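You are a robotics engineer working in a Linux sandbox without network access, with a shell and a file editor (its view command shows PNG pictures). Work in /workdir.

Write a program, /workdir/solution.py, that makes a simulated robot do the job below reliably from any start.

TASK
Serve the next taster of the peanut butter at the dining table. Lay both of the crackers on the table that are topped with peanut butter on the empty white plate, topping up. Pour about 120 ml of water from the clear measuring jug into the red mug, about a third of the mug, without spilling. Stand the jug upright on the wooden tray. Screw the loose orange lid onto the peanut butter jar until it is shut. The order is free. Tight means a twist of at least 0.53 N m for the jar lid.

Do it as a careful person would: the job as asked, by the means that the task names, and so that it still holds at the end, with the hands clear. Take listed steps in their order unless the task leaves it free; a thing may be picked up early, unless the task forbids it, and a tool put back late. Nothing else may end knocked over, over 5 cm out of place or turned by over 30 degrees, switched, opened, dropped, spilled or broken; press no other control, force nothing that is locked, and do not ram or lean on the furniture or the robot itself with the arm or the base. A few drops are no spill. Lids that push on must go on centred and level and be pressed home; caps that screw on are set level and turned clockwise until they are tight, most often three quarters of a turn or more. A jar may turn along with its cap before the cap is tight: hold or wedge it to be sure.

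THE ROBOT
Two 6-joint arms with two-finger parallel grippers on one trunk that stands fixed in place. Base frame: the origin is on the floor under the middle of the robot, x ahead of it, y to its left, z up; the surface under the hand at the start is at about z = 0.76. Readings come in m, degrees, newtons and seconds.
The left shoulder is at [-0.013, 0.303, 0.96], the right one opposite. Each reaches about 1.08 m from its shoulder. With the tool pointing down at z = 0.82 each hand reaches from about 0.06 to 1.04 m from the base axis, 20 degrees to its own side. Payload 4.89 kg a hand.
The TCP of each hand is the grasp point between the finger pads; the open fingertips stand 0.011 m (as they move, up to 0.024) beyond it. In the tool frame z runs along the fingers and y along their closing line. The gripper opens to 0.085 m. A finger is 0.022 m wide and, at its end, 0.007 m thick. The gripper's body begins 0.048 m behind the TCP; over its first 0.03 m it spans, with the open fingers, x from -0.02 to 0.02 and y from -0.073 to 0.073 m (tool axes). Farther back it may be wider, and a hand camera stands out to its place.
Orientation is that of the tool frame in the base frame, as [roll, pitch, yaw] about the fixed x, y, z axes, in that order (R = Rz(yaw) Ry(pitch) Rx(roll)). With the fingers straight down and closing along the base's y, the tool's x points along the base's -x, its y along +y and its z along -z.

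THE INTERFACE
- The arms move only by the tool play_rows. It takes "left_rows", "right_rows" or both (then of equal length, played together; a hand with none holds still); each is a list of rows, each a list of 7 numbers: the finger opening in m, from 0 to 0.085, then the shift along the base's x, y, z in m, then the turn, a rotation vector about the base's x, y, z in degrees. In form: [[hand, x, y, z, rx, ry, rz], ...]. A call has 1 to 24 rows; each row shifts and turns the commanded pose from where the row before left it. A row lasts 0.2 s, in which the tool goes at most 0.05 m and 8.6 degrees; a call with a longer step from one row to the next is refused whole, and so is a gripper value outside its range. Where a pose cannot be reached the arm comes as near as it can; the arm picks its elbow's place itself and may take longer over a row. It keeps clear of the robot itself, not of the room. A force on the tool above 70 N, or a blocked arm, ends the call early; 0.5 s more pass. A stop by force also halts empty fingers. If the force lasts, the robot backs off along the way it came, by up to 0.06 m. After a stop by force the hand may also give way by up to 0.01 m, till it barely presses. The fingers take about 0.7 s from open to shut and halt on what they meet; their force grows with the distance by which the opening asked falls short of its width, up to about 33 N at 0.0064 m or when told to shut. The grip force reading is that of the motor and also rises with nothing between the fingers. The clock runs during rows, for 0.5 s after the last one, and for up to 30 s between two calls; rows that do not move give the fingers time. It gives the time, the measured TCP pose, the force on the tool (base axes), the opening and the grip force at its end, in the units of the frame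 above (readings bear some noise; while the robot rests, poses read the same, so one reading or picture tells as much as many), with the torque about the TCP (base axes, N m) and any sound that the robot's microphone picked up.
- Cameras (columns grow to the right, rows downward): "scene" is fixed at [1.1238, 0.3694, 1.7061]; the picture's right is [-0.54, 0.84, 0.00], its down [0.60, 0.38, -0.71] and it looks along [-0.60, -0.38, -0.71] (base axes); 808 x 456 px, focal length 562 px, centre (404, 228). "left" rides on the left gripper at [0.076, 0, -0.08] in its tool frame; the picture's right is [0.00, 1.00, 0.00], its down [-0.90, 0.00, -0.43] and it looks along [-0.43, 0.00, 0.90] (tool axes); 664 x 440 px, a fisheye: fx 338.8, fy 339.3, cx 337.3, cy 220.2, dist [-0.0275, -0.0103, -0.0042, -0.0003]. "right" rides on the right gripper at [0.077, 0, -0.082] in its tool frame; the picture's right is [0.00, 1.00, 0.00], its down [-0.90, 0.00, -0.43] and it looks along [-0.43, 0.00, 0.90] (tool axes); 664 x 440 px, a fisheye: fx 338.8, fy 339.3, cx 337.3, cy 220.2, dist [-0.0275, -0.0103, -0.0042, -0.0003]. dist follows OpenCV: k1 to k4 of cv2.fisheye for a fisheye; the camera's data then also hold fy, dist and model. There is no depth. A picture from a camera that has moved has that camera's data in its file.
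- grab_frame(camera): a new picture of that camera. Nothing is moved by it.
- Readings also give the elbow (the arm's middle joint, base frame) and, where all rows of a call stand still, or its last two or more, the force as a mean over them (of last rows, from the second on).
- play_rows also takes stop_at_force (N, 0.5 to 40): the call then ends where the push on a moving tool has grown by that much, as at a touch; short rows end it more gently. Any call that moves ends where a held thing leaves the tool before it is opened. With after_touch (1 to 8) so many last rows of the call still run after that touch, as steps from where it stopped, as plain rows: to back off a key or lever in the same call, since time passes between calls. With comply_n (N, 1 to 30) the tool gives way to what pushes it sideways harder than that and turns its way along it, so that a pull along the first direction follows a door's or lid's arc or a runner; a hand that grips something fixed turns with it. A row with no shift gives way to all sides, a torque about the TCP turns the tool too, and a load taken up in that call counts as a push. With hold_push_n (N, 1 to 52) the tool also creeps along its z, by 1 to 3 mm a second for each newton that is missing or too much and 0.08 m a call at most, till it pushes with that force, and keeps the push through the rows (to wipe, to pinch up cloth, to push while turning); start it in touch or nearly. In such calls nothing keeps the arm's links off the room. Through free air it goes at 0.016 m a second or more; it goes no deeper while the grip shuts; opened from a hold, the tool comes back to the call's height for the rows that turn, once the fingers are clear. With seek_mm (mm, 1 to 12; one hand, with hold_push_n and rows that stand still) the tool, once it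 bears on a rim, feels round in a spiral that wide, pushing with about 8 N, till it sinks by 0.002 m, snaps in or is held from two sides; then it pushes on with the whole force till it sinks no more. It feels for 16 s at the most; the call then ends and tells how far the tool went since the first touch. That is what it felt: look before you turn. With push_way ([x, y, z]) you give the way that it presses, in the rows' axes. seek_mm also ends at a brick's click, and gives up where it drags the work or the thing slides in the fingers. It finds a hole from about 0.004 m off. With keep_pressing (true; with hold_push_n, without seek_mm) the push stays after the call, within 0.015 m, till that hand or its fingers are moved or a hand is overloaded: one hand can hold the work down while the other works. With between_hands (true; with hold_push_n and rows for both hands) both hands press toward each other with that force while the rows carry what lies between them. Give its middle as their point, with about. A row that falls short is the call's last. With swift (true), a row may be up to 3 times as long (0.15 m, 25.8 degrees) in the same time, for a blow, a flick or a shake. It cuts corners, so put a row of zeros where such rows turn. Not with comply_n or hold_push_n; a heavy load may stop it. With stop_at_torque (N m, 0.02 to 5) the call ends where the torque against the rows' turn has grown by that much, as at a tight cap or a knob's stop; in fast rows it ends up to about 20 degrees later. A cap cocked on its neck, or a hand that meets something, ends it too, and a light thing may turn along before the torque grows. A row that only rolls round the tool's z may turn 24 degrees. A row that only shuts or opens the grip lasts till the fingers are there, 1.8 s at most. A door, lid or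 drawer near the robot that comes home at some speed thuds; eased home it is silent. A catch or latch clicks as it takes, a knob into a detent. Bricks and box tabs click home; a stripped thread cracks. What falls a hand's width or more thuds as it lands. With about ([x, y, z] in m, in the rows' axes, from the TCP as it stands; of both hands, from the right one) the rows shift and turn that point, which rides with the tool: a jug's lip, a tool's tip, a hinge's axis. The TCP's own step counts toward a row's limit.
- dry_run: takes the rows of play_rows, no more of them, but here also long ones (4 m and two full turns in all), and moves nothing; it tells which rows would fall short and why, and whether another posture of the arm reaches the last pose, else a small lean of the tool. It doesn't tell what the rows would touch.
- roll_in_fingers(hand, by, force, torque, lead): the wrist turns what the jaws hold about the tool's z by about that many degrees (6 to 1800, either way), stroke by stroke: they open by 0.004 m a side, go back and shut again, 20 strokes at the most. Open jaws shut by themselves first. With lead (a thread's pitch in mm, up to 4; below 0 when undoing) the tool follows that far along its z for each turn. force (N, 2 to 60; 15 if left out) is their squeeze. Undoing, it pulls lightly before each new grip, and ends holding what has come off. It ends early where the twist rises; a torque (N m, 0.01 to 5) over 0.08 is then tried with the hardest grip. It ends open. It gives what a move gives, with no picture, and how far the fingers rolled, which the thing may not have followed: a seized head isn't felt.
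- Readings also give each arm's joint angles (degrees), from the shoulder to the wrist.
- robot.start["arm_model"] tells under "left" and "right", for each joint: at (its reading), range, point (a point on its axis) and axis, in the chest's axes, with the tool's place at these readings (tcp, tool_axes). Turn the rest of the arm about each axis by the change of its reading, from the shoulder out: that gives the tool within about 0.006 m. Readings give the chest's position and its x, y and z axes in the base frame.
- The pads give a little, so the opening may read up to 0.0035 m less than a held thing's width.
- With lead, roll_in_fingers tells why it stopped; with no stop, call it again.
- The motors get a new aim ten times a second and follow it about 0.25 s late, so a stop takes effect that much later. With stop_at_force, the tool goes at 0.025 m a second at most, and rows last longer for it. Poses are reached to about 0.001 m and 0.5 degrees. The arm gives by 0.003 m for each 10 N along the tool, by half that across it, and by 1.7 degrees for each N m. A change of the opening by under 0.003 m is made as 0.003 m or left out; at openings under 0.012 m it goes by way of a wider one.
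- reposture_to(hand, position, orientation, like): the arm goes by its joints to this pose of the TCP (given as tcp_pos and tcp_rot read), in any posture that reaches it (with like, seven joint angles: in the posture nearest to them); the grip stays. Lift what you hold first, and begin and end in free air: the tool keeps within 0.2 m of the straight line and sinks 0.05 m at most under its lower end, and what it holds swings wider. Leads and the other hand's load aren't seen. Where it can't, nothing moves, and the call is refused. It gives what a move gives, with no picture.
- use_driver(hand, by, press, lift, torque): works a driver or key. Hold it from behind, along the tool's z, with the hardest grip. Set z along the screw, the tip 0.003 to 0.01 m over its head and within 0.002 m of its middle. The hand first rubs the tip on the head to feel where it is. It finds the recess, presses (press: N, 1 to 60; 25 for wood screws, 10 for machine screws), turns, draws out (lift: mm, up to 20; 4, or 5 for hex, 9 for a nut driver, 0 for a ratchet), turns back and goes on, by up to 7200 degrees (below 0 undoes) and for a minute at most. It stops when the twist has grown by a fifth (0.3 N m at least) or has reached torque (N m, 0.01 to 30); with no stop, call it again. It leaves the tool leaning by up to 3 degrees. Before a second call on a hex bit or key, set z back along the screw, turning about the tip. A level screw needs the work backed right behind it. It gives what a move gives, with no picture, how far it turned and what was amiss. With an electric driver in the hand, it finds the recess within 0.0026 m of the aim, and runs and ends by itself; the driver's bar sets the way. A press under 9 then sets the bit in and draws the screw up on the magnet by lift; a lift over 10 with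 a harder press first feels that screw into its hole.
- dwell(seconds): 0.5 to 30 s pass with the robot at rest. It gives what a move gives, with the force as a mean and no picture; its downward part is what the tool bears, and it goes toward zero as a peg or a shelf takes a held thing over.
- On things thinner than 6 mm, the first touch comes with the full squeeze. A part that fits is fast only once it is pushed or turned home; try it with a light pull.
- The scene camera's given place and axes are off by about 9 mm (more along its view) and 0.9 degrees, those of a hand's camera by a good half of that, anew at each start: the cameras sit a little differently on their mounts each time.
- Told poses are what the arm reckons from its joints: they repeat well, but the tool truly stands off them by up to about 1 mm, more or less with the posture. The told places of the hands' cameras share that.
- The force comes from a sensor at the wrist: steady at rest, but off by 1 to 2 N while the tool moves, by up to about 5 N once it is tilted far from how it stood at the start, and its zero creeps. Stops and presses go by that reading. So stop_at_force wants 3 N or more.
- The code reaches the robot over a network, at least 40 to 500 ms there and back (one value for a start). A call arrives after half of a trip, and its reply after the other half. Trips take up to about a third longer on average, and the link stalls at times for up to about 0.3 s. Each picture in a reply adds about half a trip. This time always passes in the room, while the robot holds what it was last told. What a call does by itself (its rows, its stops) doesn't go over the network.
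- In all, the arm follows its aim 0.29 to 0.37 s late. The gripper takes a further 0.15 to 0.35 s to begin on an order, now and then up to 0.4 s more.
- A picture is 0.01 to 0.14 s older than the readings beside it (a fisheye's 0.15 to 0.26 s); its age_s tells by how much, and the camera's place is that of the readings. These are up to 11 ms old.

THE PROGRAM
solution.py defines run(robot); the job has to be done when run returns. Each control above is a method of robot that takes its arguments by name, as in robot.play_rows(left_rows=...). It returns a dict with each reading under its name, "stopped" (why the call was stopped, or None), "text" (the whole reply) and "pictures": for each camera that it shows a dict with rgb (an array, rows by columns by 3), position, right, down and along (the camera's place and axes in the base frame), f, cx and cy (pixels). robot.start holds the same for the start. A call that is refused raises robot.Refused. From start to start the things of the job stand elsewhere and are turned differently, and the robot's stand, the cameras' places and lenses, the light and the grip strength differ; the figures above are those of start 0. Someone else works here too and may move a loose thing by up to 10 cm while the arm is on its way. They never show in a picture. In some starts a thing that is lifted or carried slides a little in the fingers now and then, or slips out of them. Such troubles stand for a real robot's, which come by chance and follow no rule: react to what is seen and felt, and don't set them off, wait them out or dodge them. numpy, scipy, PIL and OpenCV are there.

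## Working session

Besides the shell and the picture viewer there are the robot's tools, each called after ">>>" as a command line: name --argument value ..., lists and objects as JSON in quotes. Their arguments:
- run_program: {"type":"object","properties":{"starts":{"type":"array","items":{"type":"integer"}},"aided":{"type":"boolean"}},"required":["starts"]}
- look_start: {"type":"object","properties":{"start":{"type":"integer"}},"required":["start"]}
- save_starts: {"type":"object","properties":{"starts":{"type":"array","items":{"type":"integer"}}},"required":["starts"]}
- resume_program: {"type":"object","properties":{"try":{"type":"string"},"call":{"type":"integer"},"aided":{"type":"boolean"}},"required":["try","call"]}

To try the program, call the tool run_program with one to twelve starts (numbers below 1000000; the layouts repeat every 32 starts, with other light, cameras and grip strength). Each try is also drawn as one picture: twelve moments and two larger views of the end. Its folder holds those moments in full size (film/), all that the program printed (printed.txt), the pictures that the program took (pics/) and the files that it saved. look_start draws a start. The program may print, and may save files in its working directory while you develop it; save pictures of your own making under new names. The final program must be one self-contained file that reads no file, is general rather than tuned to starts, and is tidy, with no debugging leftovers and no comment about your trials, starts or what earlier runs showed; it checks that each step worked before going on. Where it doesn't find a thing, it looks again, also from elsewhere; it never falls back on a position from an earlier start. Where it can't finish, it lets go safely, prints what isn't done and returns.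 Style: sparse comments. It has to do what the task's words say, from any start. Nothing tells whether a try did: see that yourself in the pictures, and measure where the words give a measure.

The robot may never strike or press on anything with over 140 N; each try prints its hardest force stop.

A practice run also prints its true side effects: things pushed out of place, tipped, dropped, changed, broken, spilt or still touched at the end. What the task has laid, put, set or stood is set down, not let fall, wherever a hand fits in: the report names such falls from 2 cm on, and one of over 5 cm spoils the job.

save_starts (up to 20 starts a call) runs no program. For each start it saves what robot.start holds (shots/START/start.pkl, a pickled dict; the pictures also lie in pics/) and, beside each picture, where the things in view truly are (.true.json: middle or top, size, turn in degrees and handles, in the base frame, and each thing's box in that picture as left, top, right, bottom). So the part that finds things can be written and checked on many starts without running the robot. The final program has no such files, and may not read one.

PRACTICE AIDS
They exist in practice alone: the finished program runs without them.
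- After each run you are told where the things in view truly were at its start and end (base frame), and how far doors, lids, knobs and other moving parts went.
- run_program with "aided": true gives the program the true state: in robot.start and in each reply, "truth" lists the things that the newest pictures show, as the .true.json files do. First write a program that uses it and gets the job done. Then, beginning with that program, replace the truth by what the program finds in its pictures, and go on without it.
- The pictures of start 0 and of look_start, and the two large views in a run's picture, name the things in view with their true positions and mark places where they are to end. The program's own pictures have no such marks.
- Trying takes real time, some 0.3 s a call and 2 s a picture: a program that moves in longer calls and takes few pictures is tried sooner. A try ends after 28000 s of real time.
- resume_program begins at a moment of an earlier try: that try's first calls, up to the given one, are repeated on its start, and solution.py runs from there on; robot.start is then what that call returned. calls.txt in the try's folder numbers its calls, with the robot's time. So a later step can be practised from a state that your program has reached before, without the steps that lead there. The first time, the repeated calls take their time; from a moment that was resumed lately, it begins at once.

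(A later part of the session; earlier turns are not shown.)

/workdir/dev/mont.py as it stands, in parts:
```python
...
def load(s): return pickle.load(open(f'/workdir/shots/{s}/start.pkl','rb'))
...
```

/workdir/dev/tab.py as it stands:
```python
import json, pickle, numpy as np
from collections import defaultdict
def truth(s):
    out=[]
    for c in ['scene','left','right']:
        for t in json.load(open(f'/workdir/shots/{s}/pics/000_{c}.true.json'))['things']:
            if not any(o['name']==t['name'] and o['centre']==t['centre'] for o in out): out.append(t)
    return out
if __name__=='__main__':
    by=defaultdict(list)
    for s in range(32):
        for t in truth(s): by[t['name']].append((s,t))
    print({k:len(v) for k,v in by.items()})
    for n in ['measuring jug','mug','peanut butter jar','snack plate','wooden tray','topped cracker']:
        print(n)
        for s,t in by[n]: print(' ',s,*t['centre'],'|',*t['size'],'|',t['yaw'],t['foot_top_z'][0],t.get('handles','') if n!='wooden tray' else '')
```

View /workdir/out/z.png

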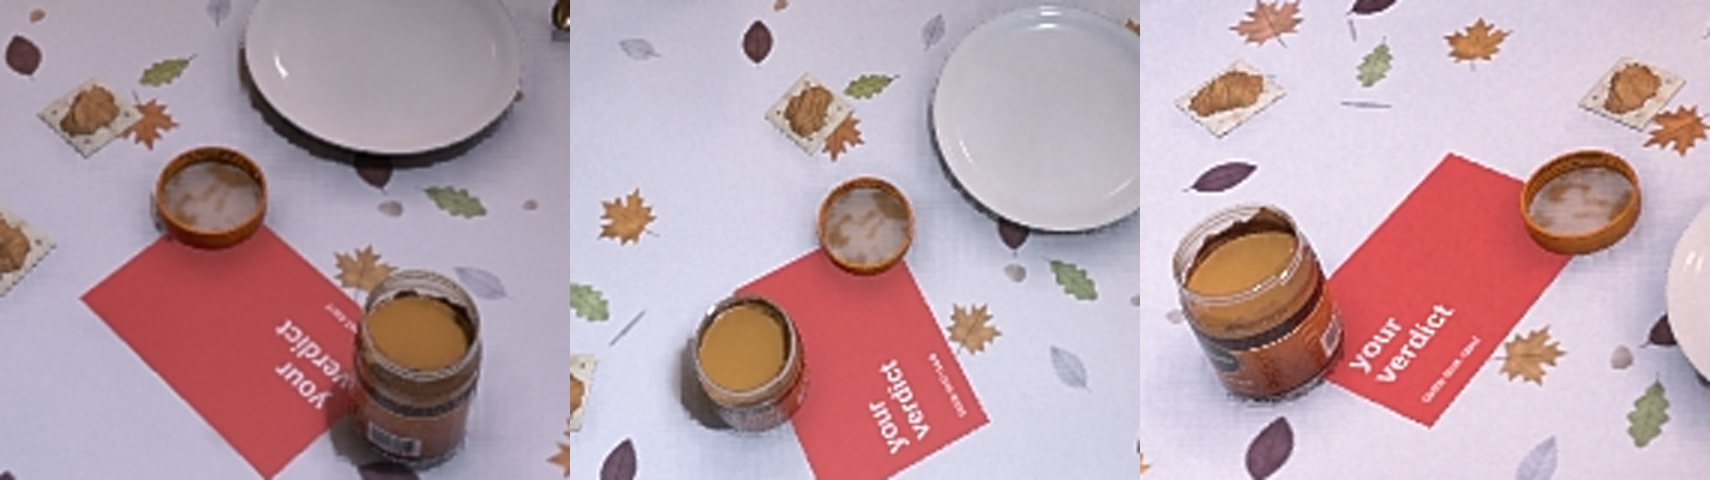

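```bash
cd /workdir; cat > dev/lib0.py <<'EOF'
import pickle, time
import numpy as np, cv2
from scipy.spatial.transform import Rotation as Rot

def rv(v): return Rot.from_rotvec(np.radians(v)).as_matrix()
def rz(a): return rv([0,0,a])
def unit(v):
    v=np.asarray(v,float); return v/np.linalg.norm(v)
DOWN=np.diag([-1.,1,-1])
def frame(z,x):
    z=unit(z); x=unit(np.asarray(x,float)-z*np.dot(x,z)); return np.column_stack([x,np.cross(z,x),z])

class Bot:
    def __init__(s,robot):
        s.r=robot; s.st=robot.start; s.n=0
        s.grip={h:min(.085,robot.start[h+'_grip_width']) for h in('left','right')}
        s.truth=list(robot.start.get('truth',[]) or [])
    def pose(s,h):
        return np.array(s.st[h+'_tcp_pos']),Rot.from_euler('xyz',s.st[h+'_tcp_rot'],degrees=True).as_matrix()
    def rows(s,h,rows,**k):
        for i in range(0,len(rows),24):
            t=time.time()
            s.st=s.r.play_rows(**{h+'_rows':[[float(x) for x in r] for r in rows[i:i+24]]},**k)
            s.grip[h]=rows[min(i+23,len(rows)-1)][0]
            if s.st['stopped']: print('STOP',s.st['stopped']); break
        return s.st
    def move(s,h,p=None,R=None,step=.04,turn=8,**k):
        p0,R0=s.pose(h)
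        d=np.zeros(3) if p is None else np.asarray(p)-p0
        w=np.zeros(3) if R is None else Rot.from_matrix(R@R0.T).as_rotvec(degrees=True)
        n=max(1,int(np.ceil(max(np.linalg.norm(d)/step,np.linalg.norm(w)/turn))))
        return s.rows(h,[[s.grip[h],*(d/n),*(w/n)]]*n,**k)
    def setgrip(s,h,g,n=3):
        return s.rows(h,[[g,0,0,0,0,0,0]]*n)
    def snap(s,c,tag=''):
        r=s.r.grab_frame(camera=c)
        d=dict(r['pictures'][c]); d['state']={k:v for k,v in s.st.items() if k not in('pictures','arm_model')}; d['truth']=r.get('truth'); d['cam']=c
        s.n+=1; pickle.dump(d,open(f'snap_{s.n:02d}_{c}_{tag}.pkl','wb'))
        return d
    def thing(s,name):
        return [t for t in s.truth if t['name']==name]
    def look(s,h,target,dist,along,x):
        """put the camera dist from target, looking along `along`; x = rough direction of tool x"""
        along=unit(along)
        Rc=frame(along,x)
        Rct=frame([-.43,0,.9],[1,0,0])
        R=Rc@Rct.T
        p=np.asarray(target)-along*dist-R@np.array([.076,0,-.08])
        s.move(h,p,R)
EOF
cat > dev/e1.py <<'EOF'
def run(robot):
    b=Bot(robot)
    print([t['name'] for t in b.truth])
    jug=np.array([.404,-.119,.83]); 
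    t=time.time()
    b.move('right',[.5,-.4,1.05])
    print(time.time()-t,b.st.keys(),b.st.get('pictures',{}).keys()); print(b.st['text'])
    t=time.time()
    r=robot.grab_frame(camera='right'); print(time.time()-t,r.keys()); print(r['text'][:1500])
    b.move('left',[.45,.25,1.15])
    b.move('right',[.564,-.432,.86],DOWN); b.snap('right','cracker')
    b.move('right',[.6,-.256,.86],DOWN); b.snap('right','lid')
    b.move('right',[.6,-.35,.96],DOWN); b.snap('right','all')
    b.move('right',[.778,-.453,.93],DOWN); b.snap('right','jar')
    b.move('right',[.62,-.453,.93],DOWN)
    b.look('right',[.778,-.453,.81],.2,[1,0,-.75],[0,0,1]) if False else None
    b.move('right',[.5,-.45,1.12],DOWN)
    b.look('left',jug,.3,[0,0,-1],[-1,0,0]); b.snap('left','jugtop')
    b.move('left',[.404+.03,-.119,1.0],DOWN); b.snap('left','jug2')
    b.move('left',[.5,-.119,.98],DOWN); b.snap('left','jug3')
    b.move('left',[.5,-.119,1.05],DOWN)
    b.move('left',[.30,.11,.95],DOWN); b.snap('left','mug')
    b.move('left',[.45,.1,1.05],DOWN)
    b.move('left',[.55,-.2,1.0],DOWN)
    b.move('left',None,rz(150)@DOWN)
    b.look('left',jug,.28,[-.85,.53,-.6],[.85,-.53,0]); b.snap('left','jugside')
    b.snap('scene','a')
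    print(b.st['text'])
    print(robot.dry_run(left_rows=[[.085,1,0,0,0,0,0]]))
    print(robot.dwell(seconds=2)['text'])
EOF
cat dev/lib0.py dev/e1.py > solution.py
```

```text
(no output)
```

>>> run_program --starts '[0]' --aided true

```text
start 0: the program ran to its end; ended at 40 s after 30 calls; force stops 0; side effects: none; picture: runs/003_start0/film.png
truly, at the start (base frame, m): topped cracker middle [0.564, -0.432, 0.762], turned -31.0 degrees; snack plate middle [0.62, -0.08, 0.77], turned -180.0 degrees; topped cracker middle [0.503, -0.284, 0.762], turned 75.0 degrees; measuring jug middle [0.404, -0.119, 0.832], turned 58.0 degrees; mug middle [0.263, 0.11, 0.807], turned -115.0 degrees; wooden tray middle [0.335, 0.376, 0.791], turned -95.0 degrees; peanut butter jar middle [0.778, -0.453, 0.808], turned 126.0 degrees; mini pumpkin middle [0.39, -0.728, 0.957], turned -160.0 degrees; pine cone middle [0.629, -0.709, 0.943], turned -160.0 degrees; silk flower bunch middle [0.374, -0.855, 1.049], turned 180.0 degrees; pepper shaker cap middle [0.603, -0.682, 0.864], turned -180.0 degrees; frozen button middle [0.443, -0.674, 0.837], slid to -0.0 (shut 0.0, open 0.002); painted pumpkin middle [0.592, -0.818, 0.983], turned 180.0 degrees; reheat button middle [0.443, -0.674, 0.813], slid to -0.0 (shut 0.0, open 0.002); salt shaker cap middle [0.663, -0.682, 0.864], turned -180.0 degrees; brew button middle [0.82, -0.662, 1.02], slid to -0.0 (shut 0.0, open 0.002)
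truly, at the end (base frame, m): topped cracker middle [0.564, -0.432, 0.762], turned -31.0 degrees; snack plate middle [0.62, -0.08, 0.77], turned -180.0 degrees; topped cracker middle [0.503, -0.284, 0.762], turned 75.0 degrees; measuring jug middle [0.404, -0.119, 0.832], turned 58.0 degrees; mug middle [0.263, 0.11, 0.807], turned -115.0 degrees; wooden tray middle [0.335, 0.376, 0.791], turned -95.0 degrees; peanut butter jar middle [0.778, -0.453, 0.808], turned 126.0 degrees; jar lid middle [0.599, -0.256, 0.77], turned -180.0 degrees; peanut butter dollop middle [0.502, -0.285, 0.768]; tasting card middle [0.67, -0.318, 0.76], its own corners [[0.766, -0.271, 0.76], [0.597, -0.24, 0.76], [0.574, -0.364, 0.76], [0.743, -0.395, 0.76]], 100% lying open; peanut butter dollop middle [0.565, -0.432, 0.769]; pine cone middle [0.629, -0.709, 0.943], turned -160.0 degrees; mini pumpkin middle [0.39, -0.728, 0.957], turned -160.0 degrees; pepper shaker cap middle [0.603, -0.682, 0.864], turned -180.0 degrees; frozen button middle [0.443, -0.674, 0.837], slid to -0.0 (shut 0.0, open 0.002); salt shaker cap middle [0.663, -0.682, 0.864], turned -180.0 degrees
truly, parts that move: frozen button slides from 0 (shut) to 2 (open) mm: -0 at the start, -0 to -0 on the way, -0 at the end; reheat button slides from 0 (shut) to 2 (open) mm: -0 at the start, -0 to -0 on the way, -0 at the end; brew button slides from 0 (shut) to 2 (open) mm: -0 at the start, -0 to -0 on the way, -0 at the end; browning dial turns from 0 (shut) to 250 (open) degrees: 100 at the start, 100 to 100 on the way, 100 at the end
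tter jar', 'centre': [0.778, -0.453, 0.808], 'size': [0.072, 0.071, 0.096], 'yaw': 126.0, 'tilt': 0, 'foot_top_z': [0.76, 0.856]}, {'name': 'jar lid', 'centre': [0.599, -0.256, 0.77], 'size': [0.073, 0.073, 0.018], 'yaw': -180.0, 'tilt': 180, 'foot_top_z': [0.76, 0.779]}, {'name': 'peanut butter dollop', 'centre': [0.502, -0.285, 0.768], 'corners': [[0.507, -0.304, 0.767], [0.516, -0.275, 0.768], [0.493, -0.269, 0.767], [0.495, -0.303, 0.767]], 'top_z': 0.775}, {'name': 'tasting card', 'centre': [0.67, -0.318, 0.76], 'corners': [[0.743, -0.395, 0.76], [0.766, -0.271, 0.76], [0.597, -0.24, 0.76], [0.574, -0.364, 0.76]], 'top_z': 0.76, 'own_corners': [[0.766, -0.271, 0.76], [0.597, -0.24, 0.76], [0.574, -0.364, 0.76], [0.743, -0.395, 0.76]], 'lies_open': 1.0}, {'name': 'peanut butter dollop', 'centre': [0.565, -0.432, 0.769], 'corners': [[0.571, -0.45, 0.769], [0.581, -0.442, 0.768], [0.567, -0.414, 0.768], [0.548, -0.433, 0.77]], 'top_z': 0.776}, {'name': 'pine cone', 'centre': [0.629, -0.709, 0.943], 'size': [0.08, 0.08, 0.093], 'yaw': -160.0, 'tilt': 0, 'foot_top_z': [0.897, 0.99]}, {'name': 'mini pumpkin', 'centre': [0.39, -0.728, 0.957], 'size': [0.109, 0.109, 0.07], 'yaw': -160.0, 'tilt': 0, 'foot_top_z': [0.922, 0.992]}, {'name': 'pepper shaker cap', 'centre': [0.603, -0.682, 0.864], 'size': [0.041, 0.041, 0.054], 'yaw': -180.0, 'tilt': 0, 'foot_top_z': [0.837, 0.891]}, {'name': 'salt shaker cap', 'centre': [0.663, -0.682, 0.864], 'size': [0.041, 0.041, 0.054], 'yaw': -180.0, 'tilt': 0, 'foot_top_z': [0.837, 0.891]}, {'name': 'teaspoon', 'centre': [0.705, 0.085, 0.767], 'size': [0.14, 0.029, 0.014], 'yaw': -85.0, 'tilt': 0, 'foot_top_z': [0.76, 0.774], 'handles': [[0.703, 0.104, 0.767]]}], 'pictures': {}}
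clock: 40.4
left_tcp_pos: [0.549, -0.1957, 0.9955]
left_tcp_rot: [178.8, 3.1, -46.4]
left_force: [-0.2, 0.1, 0.1]
left_mean force: [-0.36, 0.08, 0.32]
left_moment: [-0.01, -0.03, 0.0]
left_grip_width: 0.0851
left_grasp_force: 0.1
left_joint angles: [41.5, 44.2, 0.0, 49.0, 90.0, 89.1, 175.1]
left_elbow: [0.278, 0.2181, 1.265]
right_tcp_pos: [0.5001, -0.4494, 1.1203]
right_tcp_rot: [-179.9, -0.1, 180.0]
right_force: [0.4, -0.7, 0.2]
right_mean force: [0.44, -0.65, 0.12]
right_moment: [0.11, 0.06, 0.01]
right_grip_width: 0.0851
right_grasp_force: 0.0
right_joint angles: [-21.4, -9.6, 0.0, 102.0, 92.4, 90.1, -21.5]
right_elbow: [-0.0039, -0.388, 1.379]
chest position: [0.0, -0.0001, 0.9601]
chest axes: [[1.0, 0.0, 0.0], [0.0, 1.0, 0.0], [0.0, 0.0, 1.0]]
```

```bash
cd /workdir; ls runs/003_start0 runs/003_start0/*/; cut -c1-600 runs/003_start0/printed.txt | head -70; head -40 runs/003_start0/calls.txt | cut -c1-200
```

```text
runs/003_start0:
calls.txt
film
film.png
pics
printed.txt
snap_01_right_cracker.pkl
snap_02_right_lid.pkl
snap_03_right_all.pkl
snap_04_right_jar.pkl
snap_05_left_jugtop.pkl
snap_06_left_jug2.pkl
snap_07_left_jug3.pkl
snap_08_left_mug.pkl
snap_09_left_jugside.pkl
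snap_10_scene_a.pkl
solution.py

runs/003_start0/film/:
00_0s.png
01_6s.png
02_6s.png
03_12s.png
04_19s.png
05_24s.png
06_24s.png
07_32s.png
08_37s.png
09_38s.png
10_38s.png
11_40s.png

runs/003_start0/pics/:
000_left.json
000_left.png
000_right.json
000_right.png
000_scene.json
000_scene.png
002_right.json
002_right.png
006_right.json
006_right.png
008_right.json
008_right.png
010_right.json
010_right.png
013_right.json
013_right.png
018_left.json
018_left.png
020_left.json
020_left.png
022_left.json
022_left.png
026_left.json
026_left.png
033_left.json
033_left.png
034_scene.json
034_scene.png
['topped cracker', 'snack plate', 'topped cracker', 'measuring jug', 'mug', 'wooden tray', 'peanut butter jar', 'mini pumpkin', 'pine cone', 'silk flower bunch', 'pepper shaker cap', 'frozen button', 'painted pumpkin', 'reheat button', 'salt shaker cap', 'brew button']
1.7731714248657227 dict_keys(['stopped', 'text', 'clock', 'left_tcp_pos', 'left_tcp_rot', 'left_force', 'left_moment', 'left_grip_width', 'left_grasp_force', 'left_joint angles', 'left_elbow', 'right_tcp_pos', 'right_tcp_rot', 'right_force', 'right_moment', 'right_grip_width', 'right_grasp_force', 'right_joint angles', 'right_elbow', "right joints allow a turn about the tool's z of", 'chest position', 'chest axes', 'truth', 'pictures']) dict_keys([])
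clock: 1.8
left_tcp_pos: [0.4747, 0.0016, 1.1458]
left_tcp_rot: [-180.0, 0.1, 180.0]
left_force: [0.1, 0.0, 0.2]
left_moment: [0.0, 0.02, 0.0]
left_grip_width: 0.0851
left_grasp_force: 0.1
left_joint angles: [32.2, 11.1, 0.0, 77.4, 88.5, 90.1, 32.2]
left_elbow: [0.125, 0.3709, 1.3772]
right_tcp_pos: [0.4995, -0.3998, 1.0504]
right_tcp_rot: [-179.9, -0.1, 180.0]
right_force: [0.4, -0.7, 0.7]
right_moment: [0.11, 0.03, 0.0]
right_grip_width: 0.0851
right_grasp_force: 0.0
right_joint angles: [-15.0, -8.4, 0.0, 111.4, 102.9, 90.1, -15.0]
right_elbow: [0.0022, -0.3971, 1.38]
right joints allow a turn about the tool's z of: [190.0, -160.0]
chest position: [0.0, -0.0001, 0.9601]
chest axes: [[1.0, 0.0, 0.0], [0.0, 1.0, 0.0], [0.0, 0.0, 1.0]]
1.3081259727478027 dict_keys(['stopped', 'text', 'taken', 'truth', 'pictures'])
taken
clock: 37.2
left_tcp_pos: [0.5491, -0.1957, 0.9954]
left_tcp_rot: [178.9, 3.1, -46.4]
left_force: [-0.1, 0.8, 0.1]
left_moment: [-0.13, -0.01, 0.01]
left_grip_width: 0.0851
left_grasp_force: 0.1
left_joint angles: [41.5, 44.2, 0.0, 49.0, 90.0, 89.1, 175.1]
left_elbow: [0.277, 0.219, 1.2652]
left hand out of reach, approached as far as the arm can: row 1 (row 1: joint 6 at its end (1 is at the shoulder); short by 0.007 m and 4.0 degrees)
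right_tcp_pos: [0.5003, -0.4495, 1.1202]
right_tcp_rot: [-179.9, -0.1, 180.0]
right_force: [0.4, -0.5, 0.2]
right_moment: [0.07, 0.05, 0.0]
right_grip_width: 0.0851
right_grasp_force: 0.0
right_joint angles: [-21.4, -9.6, 0.0, 102.0, 92.4, 90.1, -21.5]
right_elbow: [-0.0039, -0.388, 1.379]
left joints allow a turn about the tool's z of: [350.0, 0.0]
chest position: [0.0002, -0.0002, 0.9601]
chest axes: [[1.0, 0.0, -0.0002], [0.0, 1.0, 0.0001], [0.0002, -0.0001, 1.0]]
{'stopped': None, 'text': 'left hand would fall short: row 1 (row 1: joint 3 at its end (1 is at the shoulder); short by 0.882 m and 0.0 degrees; no clear posture reaches the last pose from here)', 'left hand would fall short': 'row 1 (row 1: joint 3 at its end (1 is at the shoulder); short by 0.882 m and 0.0 degrees; no clear posture reaches the last pose from here)', 'truth': [{'name': 'topped cracker', 'centre': [0.564, -0.432, 0.762], 'size': [0.053, 0.053, 0.004], 'yaw': -31.0, 'tilt': 0, 'foot_top_z': [0.76, 0.764]}, {'name': 'snack plate', 'centre': [0.62, -0.08, 0.77], 'size': [0.2, 0.
clock: 40.4
left_tcp_pos: [0.549, -0.1957, 0.9955]
left_tcp_rot: [178.8, 3.1, -46.4]
left_force: [-0.2, 0.1, 0.1]
left_mean force: [-0.36, 0.08, 0.32]
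left_moment: [-0.01, -0.03, 0.0]
left_grip_width: 0.0851
left_grasp_force: 0.1
left_joint angles: [41.5, 44.2, 0.0, 49.0, 90.0, 89.1, 175.1]
left_elbow: [0.278, 0.2181, 1.265]
right_tcp_pos: [0.5001, -0.4494, 1.1203]
right_tcp_rot: [-179.9, -0.1, 180.0]
right_force: [0.4, -0.7, 0.2]
right_mean force: [0.44, -0.65, 0.12]
right_moment: [0.11, 0.06, 0.01]
right_grip_width: 0.0851
right_grasp_force: 0.0
right_joint angles: [-21.4, -9.6, 0.0, 102.0, 92.4, 90.1, -21.5]
right_elbow: [-0.0039, -0.388, 1.379]
chest position: [0.0, -0.0001, 0.9601]
chest axes: [[1.0, 0.0, 0.0], [0.0, 1.0, 0.0], [0.0, 0.0, 1.0]]
1 1.8 s play_rows
2 1.9 s grab_frame
3 4.1 s play_rows
4 6.1 s play_rows
5 6.2 s grab_frame
6 8.0 s play_rows
7 8.1 s grab_frame
8 9.7 s play_rows
9 9.8 s grab_frame
10 11.8 s play_rows
11 11.9 s grab_frame
12 13.5 s play_rows
13 15.4 s play_rows
14 19.0 s play_rows
15 19.1 s grab_frame
16 21.6 s play_rows
17 21.7 s grab_frame
18 22.9 s play_rows
19 23.0 s grab_frame
20 24.2 s play_rows
21 26.7 s play_rows
22 26.8 s grab_frame
23 28.6 s play_rows
24 32.0 s play_rows
25 36.3 s play_rows
26 37.2 s play_rows
27 37.4 s grab_frame
28 37.5 s grab_frame
29 37.7 s dry_run
30 40.4 s dwell
```

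```bash
cd /workdir; cat > dev/ms.py <<'EOF'
import sys, pickle, glob, numpy as np, cv2
# ms.py out cols scale files...
out=sys.argv[1]; cols=int(sys.argv[2]); sc=float(sys.argv[3]); ims=[]
for f in sys.argv[4:]:
    im=pickle.load(open(f,'rb'))['rgb'][:,:,::-1].copy() if f.endswith('pkl') else cv2.imread(f)
    im=cv2.resize(im,None,fx=sc,fy=sc,interpolation=cv2.INTER_CUBIC if sc>1 else cv2.INTER_AREA)
    cv2.putText(im,f.split('/')[-1][:-4],(5,18),0,.55,(0,255,0),1); ims.append(im)
H=max(i.shape[0] for i in ims); W=max(i.shape[1] for i in ims)
ims=[cv2.copyMakeBorder(i,0,H-i.shape[0],0,W-i.shape[1],0) for i in ims]
while len(ims)%cols: ims.append(ims[0]*0)
cv2.imwrite(out,np.vstack([np.hstack(ims[i:i+cols]) for i in range(0,len(ims),cols)]))
EOF
python3 dev/ms.py out/a.png 2 1.2 runs/003_start0/snap_0[1-4]*; python3 dev/ms.py out/b.png 2 1.2 runs/003_start0/snap_0[5-9]*
```

```text
(no output)
```

View /workdir/out/a.png

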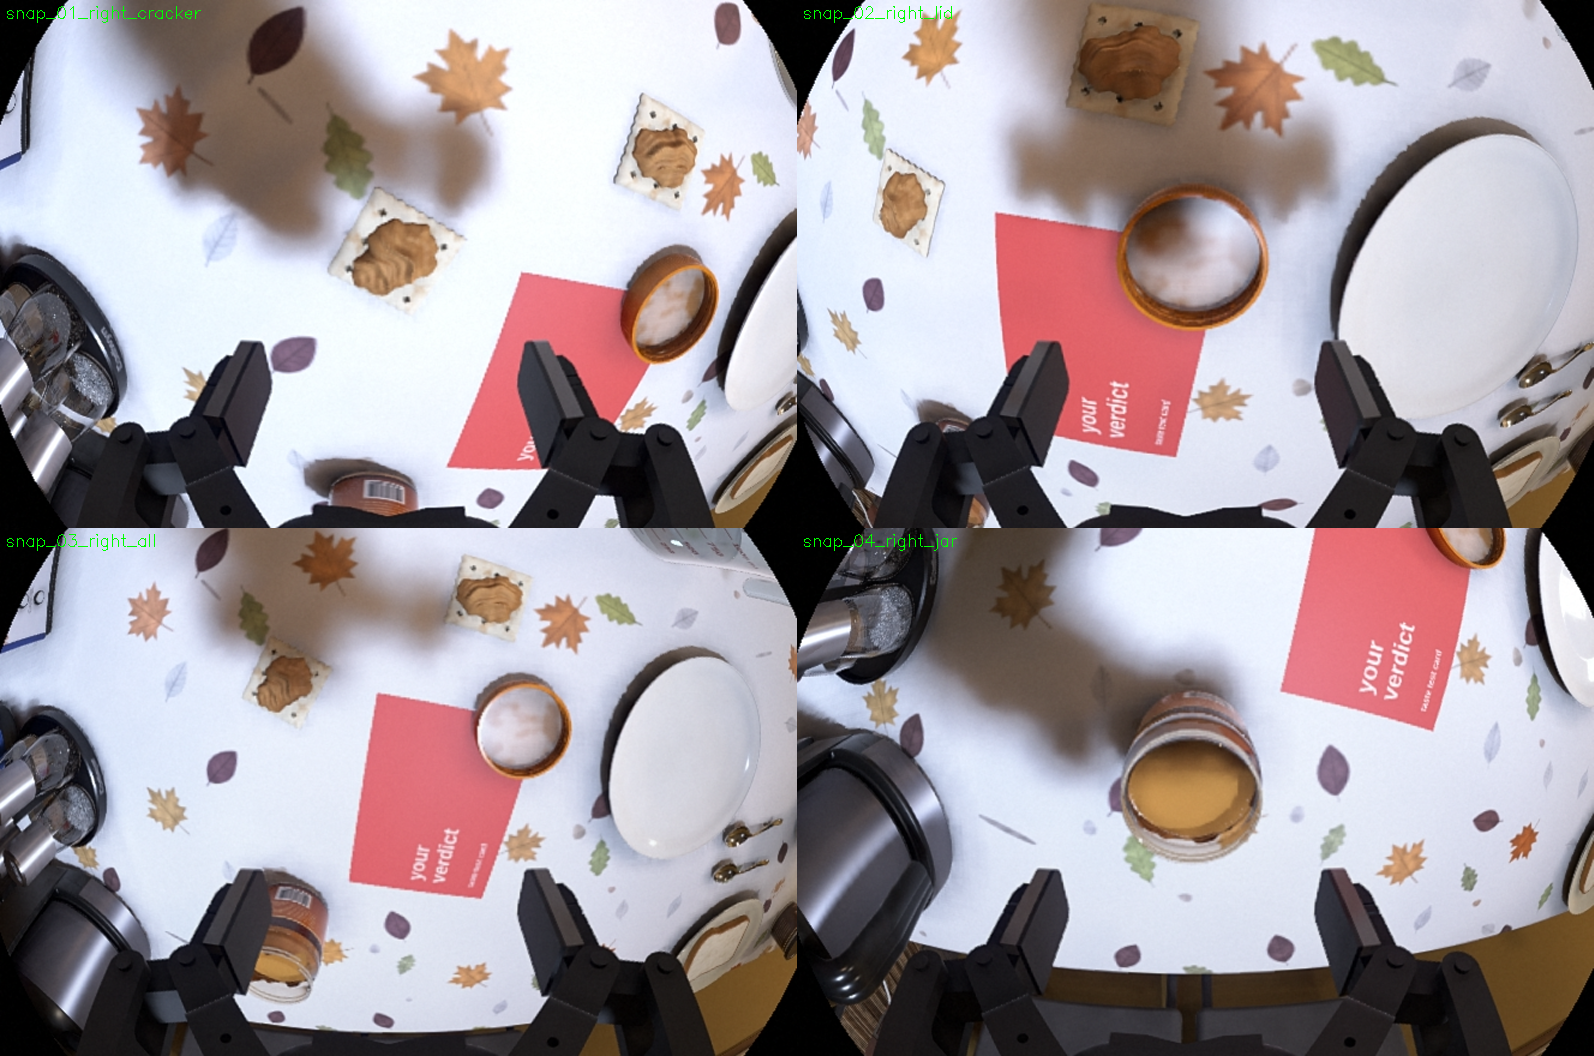

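View /workdir/out/b.png

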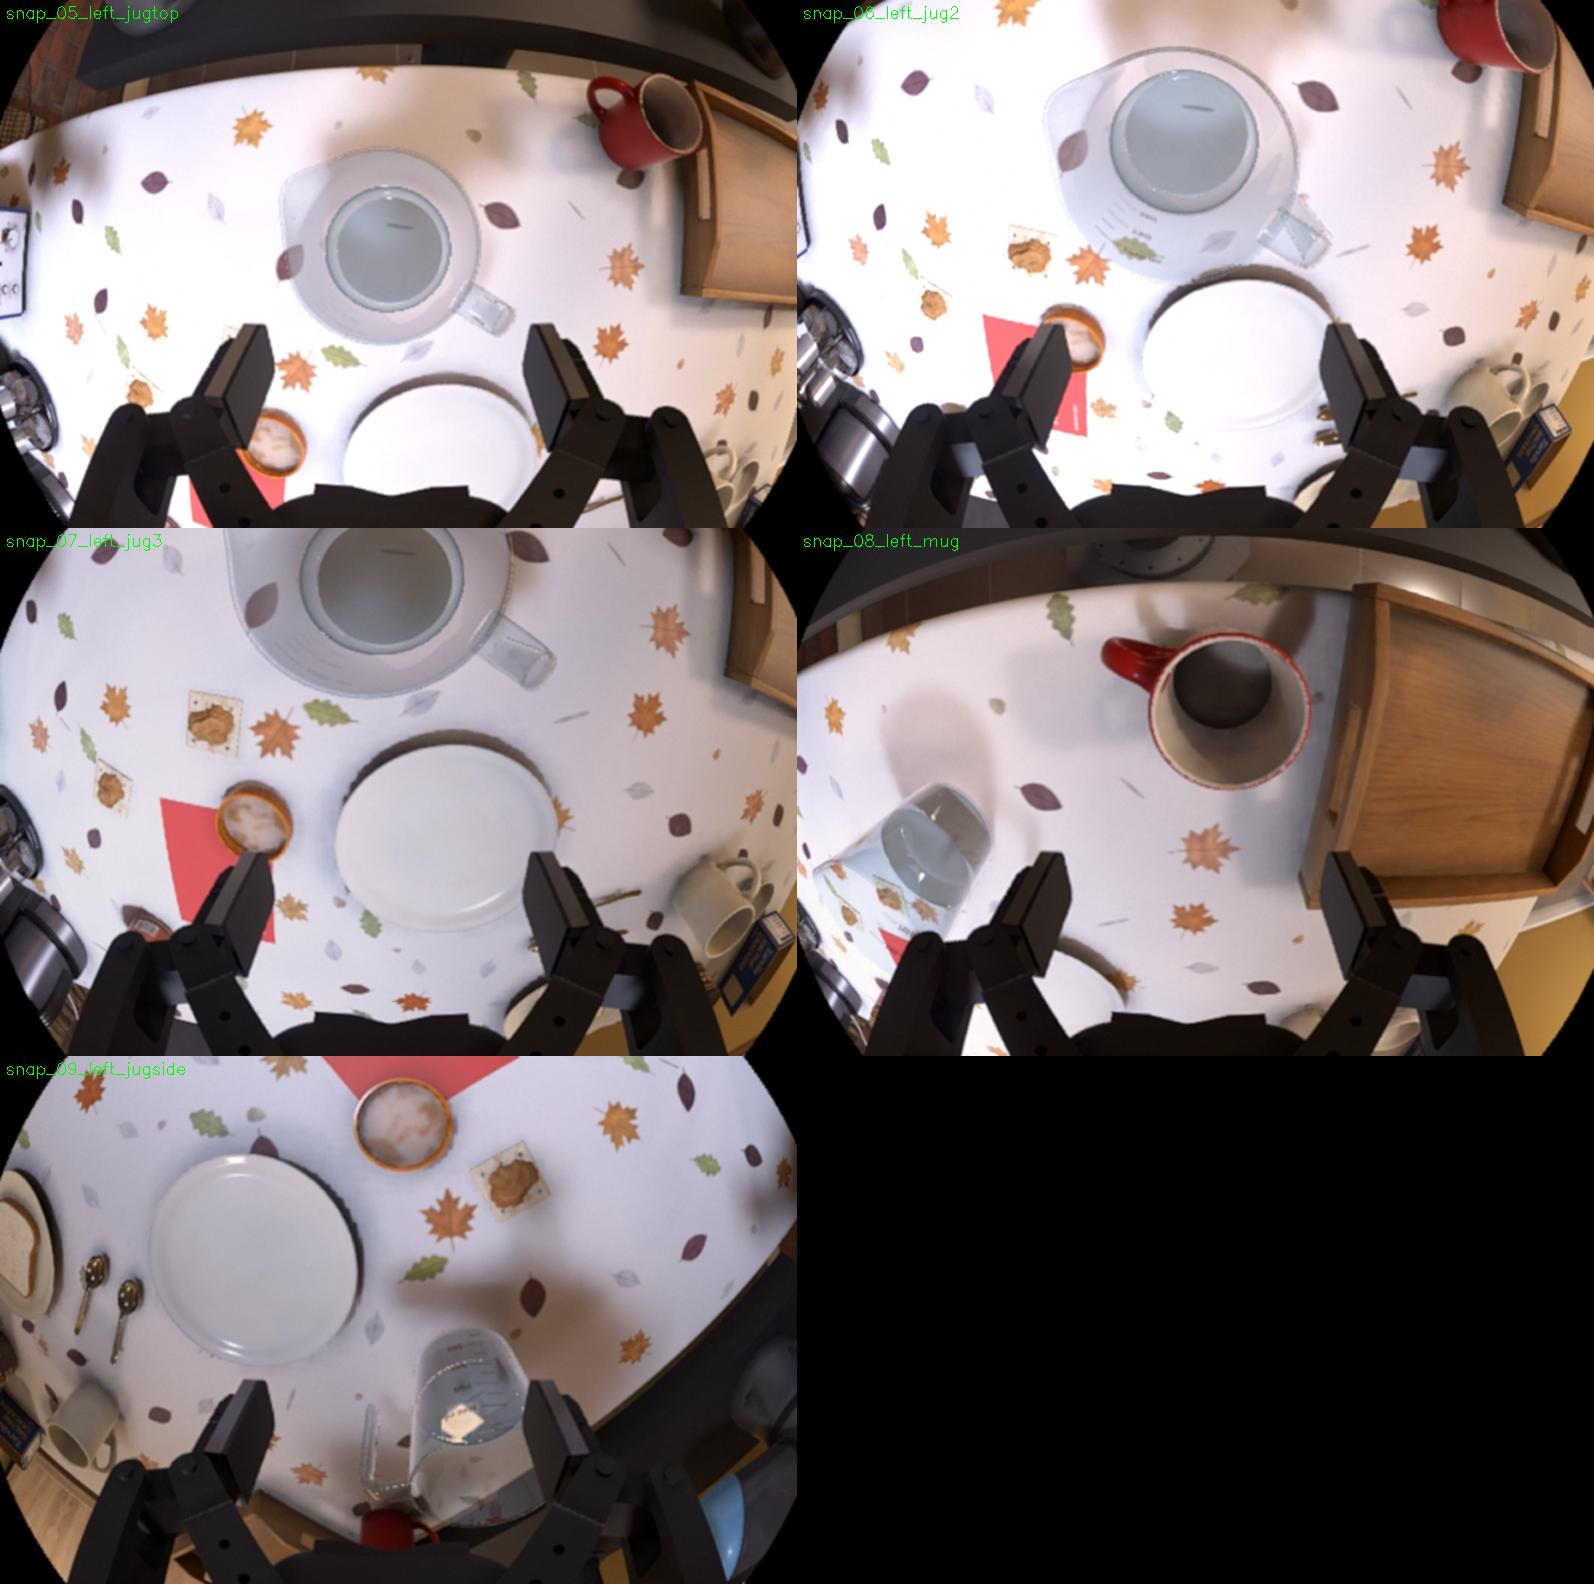

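```bash
cd /workdir
cat > dev/kin.py <<'EOF'
class Arm:
    def __init__(s, model, chest):
        k=[0,1,3,4,5,6]
        s.q0=np.array(model['at'])[k]; s.lim=np.array(model['range'])[k]
        s.pt=np.array(model['point'])[k]+chest
        ax=np.array(model['axis'])[k]; s.ax=ax/np.linalg.norm(ax,axis=1)[:,None]
        s.p0=np.array(model['tcp'])+chest
        s.R0=Rot.from_matrix(np.array(model['tool_axes']).T).as_matrix()
    def fk(s,q):
        Rs=Rot.from_rotvec(s.ax*np.radians(np.asarray(q)-s.q0)[:,None]).as_matrix()
        R=np.eye(3); t=np.zeros(3); P=[];A=[]
        for i in range(6):
            P.append(R@s.pt[i]+t); A.append(R@s.ax[i])
            t=R@(s.pt[i]-Rs[i]@s.pt[i])+t; R=R@Rs[i]
        return R@s.p0+t,R@s.R0,np.array(P),np.array(A)
    def ik(s,p,R,q,n=30):
        q=np.array(q,float)
        for _ in range(n):
            p1,R1,P,A=s.fk(q)
            e=np.r_[p-p1,Rot.from_matrix(R@R1.T).as_rotvec()*.3]
            if np.linalg.norm(e)<1e-4: return q
            J=np.vstack([np.cross(A,p1-P).T,A.T*.3])
            dq=np.degrees(np.linalg.solve(J.T@J+1e-5*np.eye(6),J.T@e))
            q+=dq*min(1,20/np.abs(dq).max())
        return None
    def margin(s,q): return min((q-s.lim[:,0]).min(),(s.lim[:,1]-q).min())
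    def trace(s,poses,q):
        out=[]
        for p,R in poses:
            q1=s.ik(p,R,q)
            if q1 is None or s.margin(q1)<1.5 or np.abs(q1-q).max()>40: return None
            q=q1; out.append(q)
        return np.array(out)

def line(p0,R0,p1,R1,step=.04,turn=8.,far=False):
    w=Rot.from_matrix(R1@R0.T).as_rotvec(degrees=True); a=np.linalg.norm(w)
    if far and a>1: w=w*(a-360)/a
    n=max(1,int(np.ceil(max(np.linalg.norm(p1-p0)/step,np.linalg.norm(w)/turn))))
    return [(p0+(p1-p0)*i/n,rv(w*i/n)@R0) for i in range(1,n+1)]
EOF
cat > dev/k1.py <<'EOF'
exec(open('dev/lib0.py').read()); exec(open('dev/kin.py').read())
np.set_printoptions(precision=3,suppress=True,linewidth=150)
d=pickle.load(open('shots/0/start.pkl','rb'))
A={h:Arm(d['arm_model'][h],np.array(d['chest position'])) for h in('left','right')}
if __name__=='__main__':
    import glob
    for f in sorted(glob.glob('runs/003_start0/snap*')):
        s=pickle.load(open(f,'rb')); h=s['cam']
        if h=='scene': continue
        st=s['state']; q=np.array(st[h+'_joint angles'])[[0,1,3,4,5,6]]
        p,R,P,_=A[h].fk(q); print(p-st[h+'_tcp_pos'],q)
        Rt=Rot.from_euler('xyz',st[h+'_tcp_rot'],degrees=True).as_matrix()
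        print('   cam in tool',Rt.T@(s['position']-st[h+'_tcp_pos']),Rt.T@s['along'],s['age_s'])
    print(P)
EOF
python3 dev/k1.py
```

```text
[-0.001 -0.    -0.   ] [-16.8  14.  119.6 133.4  90.  -16.7]
   cam in tool [ 0.077 -0.001 -0.081] [-0.431  0.001  0.902] 0.22
[-0. -0. -0.] [  3.3  20.9 109.8 130.6  90.2   3.3]
   cam in tool [ 0.077 -0.001 -0.081] [-0.43   0.002  0.903] 0.246
[-0. -0. -0.] [ -7.   10.5 106.2 116.7  89.9  -6.9]
   cam in tool [ 0.077 -0.    -0.082] [-0.43  -0.     0.903] 0.24
[-0.  0.  0.] [-13.4  34.3  76.5 110.7  89.8 -13.4]
   cam in tool [ 0.077 -0.001 -0.081] [-0.43   0.     0.903] 0.242
[-0.001 -0.001  0.   ] [37.6 32.3 63.5 75.1 75.  34.9]
   cam in tool [ 0.076  0.    -0.08 ] [-0.431  0.001  0.902] 0.186
[-0. -0. -0.] [ 43.4  23.   83.4 106.5  89.8  43.3]
   cam in tool [ 0.076  0.    -0.08 ] [-0.431 -0.     0.903] 0.19
[ 0.     0.001 -0.001] [ 39.6  29.1  77.2 106.1  90.   39.5]
   cam in tool [ 0.076 -0.    -0.08 ] [-0.432  0.003  0.902] 0.172
[ 0.001 -0.     0.001] [ 32.3 -10.3 128.6 118.5  90.2  32.2]
   cam in tool [ 0.076  0.    -0.08 ] [-0.429  0.001  0.903] 0.191
[-0.001 -0.     0.   ] [ 41.5  44.2  49.   90.   89.1 175.1]
   cam in tool [ 0.076 -0.    -0.08 ] [-0.431  0.     0.902] 0.189
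[[ 0.06   0.42   0.96 ]
 [-0.031  0.317  0.96 ]
 [ 0.277  0.218  1.265]
 [ 0.57  -0.041  1.243]
 [ 0.486 -0.136  1.243]
 [ 0.556 -0.2    1.137]]
```

```bash
cd /workdir; cat > dev/vis0.py <<'EOF'
from scipy.optimize import least_squares
TABLE=0.76
class View:
    def __init__(s,pic,fix=np.zeros(6)):
        s.rgb=pic['rgb']; s.f=np.array([pic['f'],pic.get('fy',pic['f'])]); s.c=np.array([pic['cx'],pic['cy']])
        s.k=pic.get('dist') if pic.get('model')=='fisheye' else None
        s.R0=Rot.from_matrix(np.column_stack([pic['right'],pic['down'],pic['along']])).as_matrix(); s.p0=np.array(pic['position'],float)
        s.mount(fix)
        h,w=s.rgb.shape[:2]
        s.ok=np.ones((h,w),np.uint8)
        if s.k is not None:
            v,u=np.mgrid[:h,:w]; s.ok[np.hypot(u-s.c[0],v-s.c[1])>335]=0
            for sg in(-1,1):
                poly=np.array([[85,255],[150,255],[250,335],[320,440],[0,440],[0,385],[85,385]])*[sg,1]+[s.c[0],0]
                cv2.fillPoly(s.ok,[poly.astype(np.int32)],0)
    def mount(s,fix):
        s.p=s.p0+s.R0@fix[:3]; s.R=s.R0@rv(fix[3:])
    def bend(s,t):
        t2=t*t; k=s.k
        return t*(1+t2*(k[0]+t2*(k[1]+t2*(k[2]+t2*k[3]))))
    def project(s,P):
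        c=(P-s.p)@s.R
        if s.k is None: return c[...,:2]/np.maximum(c[...,2:],1e-3)*s.f+s.c
        r=np.hypot(c[...,0],c[...,1])+1e-9
        t=np.minimum(np.arctan2(r,c[...,2]),1.35)
        return c[...,:2]*(s.bend(t)/r)[...,None]*s.f+s.c
    def bearing(s,uv):
        m=(np.asarray(uv,float)-s.c)/s.f
        if s.k is None: return np.concatenate([m,np.ones_like(m[...,:1])],-1)
        r=np.hypot(m[...,0],m[...,1])+1e-9; t=r.copy()
        for _ in range(12): t=t+r-s.bend(t)
        return np.concatenate([m*(np.sin(t)/r)[...,None],np.cos(t)[...,None]],-1)
    def on_plane(s,uv,z):
        d=s.bearing(uv)@s.R.T
        return s.p+d*((z-s.p[2])/d[...,2])[...,None]
    def ortho(s,x0,x1,y0,y1,z,res):
        X,Y=np.meshgrid(np.arange(x0,x1-1e-9,res),np.arange(y0,y1-1e-9,res),indexing='ij')
        uv=s.project(np.stack([X,Y,np.full_like(X,z)],-1)).astype(np.float32)
        return cv2.remap(s.rgb,uv,None,cv2.INTER_LINEAR),cv2.remap(s.ok,uv,None,cv2.INTER_NEAREST)>0

def calibrate(views,box,verbose=False):
    fix=np.zeros(6); res=.001; H=16
    for reach in(22,4):
        maps=[]
        for v in views:
            v.mount(fix)
            im,ok=v.ortho(*box,TABLE,res)
            g=np.log(im.astype(np.float32).mean(2)+12)
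            g=cv2.GaussianBlur(g,(0,0),1.)-cv2.GaussianBlur(g,(0,0),6)
            maps.append((g,cv2.erode(ok.astype(np.uint8),np.ones((2*H+9,)*2,np.uint8),borderValue=0)))
        pairs=[]
        for i in range(len(views)):
            for j in range(i):
                (a,ma),(b,mb)=maps[i],maps[j]
                m=ma&mb; B=H+reach+1; m[:B]=m[-B:]=0; m[:,:B]=m[:,-B:]=0
                pts=cv2.goodFeaturesToTrack(np.clip(a,-.15,.15),200,.01,14,mask=m,blockSize=13)
                A=[];Bq=[]
                for c,r in ([] if pts is None else pts.reshape(-1,2).astype(int)):
                    sc=cv2.matchTemplate(b[r-H-reach:r+H+reach+1,c-H-reach:c+H+reach+1],a[r-H:r+H+1,c-H:c+H+1],cv2.TM_CCOEFF_NORMED)
                    y,x=np.unravel_index(sc.argmax(),sc.shape)
                    if sc[y,x]<.85 or min(x,y)==0 or max(x,y)==2*reach: continue
                    sub=lambda l,m,r:.5*(l-r)/(l-2*m+r-1e-9)
                    A.append((r,c)); Bq.append((r+y-reach+sub(*sc[y-1:y+2,x]),c+x-reach+sub(*sc[y,x-1:x+2])))
                if not A: continue
                w=lambda p:np.c_[np.array(p)*res+[box[0],box[2]],np.full(len(p),TABLE)]
                pairs.append((i,j,views[i].bearing(views[i].project(w(A))),views[j].bearing(views[j].project(w(Bq)))))
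        def resid(x):
            for v in views: v.mount(x*[.001,.001,.001,1,1,1])
            out=[]
            def hit(v,b):
                d=b@v.R.T; return v.p[:2]+d[:,:2]*((TABLE-v.p[2])/d[:,2:])
            for i,j,a,b in pairs: out.append((hit(views[i],a)-hit(views[j],b)).ravel()*1000)
            return np.concatenate(out+[x*[.05,.05,.05,.5,.5,.5]])
        x=fix/[.001,.001,.001,1,1,1]
        for sc in((3,1,.4) if reach>10 else (.3,)):
            sol=least_squares(resid,x,loss='cauchy',f_scale=sc); x=sol.x
        fix=x*[.001,.001,.001,1,1,1]; r=resid(x)[:-6]
        if verbose: print(len(r)//2,'pairs, median',np.median(np.abs(r)).round(3),'inl',(np.abs(r)<.7).mean().round(2),x.round(2),np.sqrt(np.diag(np.linalg.inv(sol.jac.T@sol.jac))).round(2)*.25)
    return fix
EOF
cat > dev/c1.py <<'EOF'
exec(open('dev/k1.py').read().split("if __name__")[0]); exec(open('dev/vis0.py').read())
import glob
S=[pickle.load(open(f,'rb')) for f in sorted(glob.glob('runs/003_start0/snap*'))]
t=time.time()
fl=calibrate([View(s) for s in S if s['cam']=='left'],(.15,.85,-.55,.3),True); print(time.time()-t)
fr=calibrate([View(s) for s in S if s['cam']=='right'],(.35,.95,-.65,.0),True)
V=[View(s,fl) for s in S if s['cam']=='left']
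ims=[cv2.resize(v.ortho(.29,.52,-.23,.0,.905,.0005)[0][:,:,::-1],None,fx=1.15,fy=1.15) for v in V[:3]]
cv2.imwrite('out/a.png',np.hstack(ims))
EOF
python3 dev/c1.py
```

```text
447 pairs, median 0.741 inl 0.48 [  3.93   1.08 -15.67  -0.71  -0.38   0.19] [0.083 0.095 0.083 0.015 0.01  0.013]
424 pairs, median 0.608 inl 0.54 [  4.09   0.9  -15.73  -0.74  -0.4    0.18] [0.085 0.113 0.09  0.018 0.01  0.01 ]
1.35235595703125
140 pairs, median 0.87 inl 0.46 [-263.06    0.83  -10.63   -0.24    0.13    0.08] [33.388  5.072  2.415  0.025  0.022  0.015]
73 pairs, median 0.302 inl 0.71 [-0.64  3.22 -7.66 -0.34  0.89  0.35] [5.07  7.582 3.612 0.028 0.035 0.022]
```

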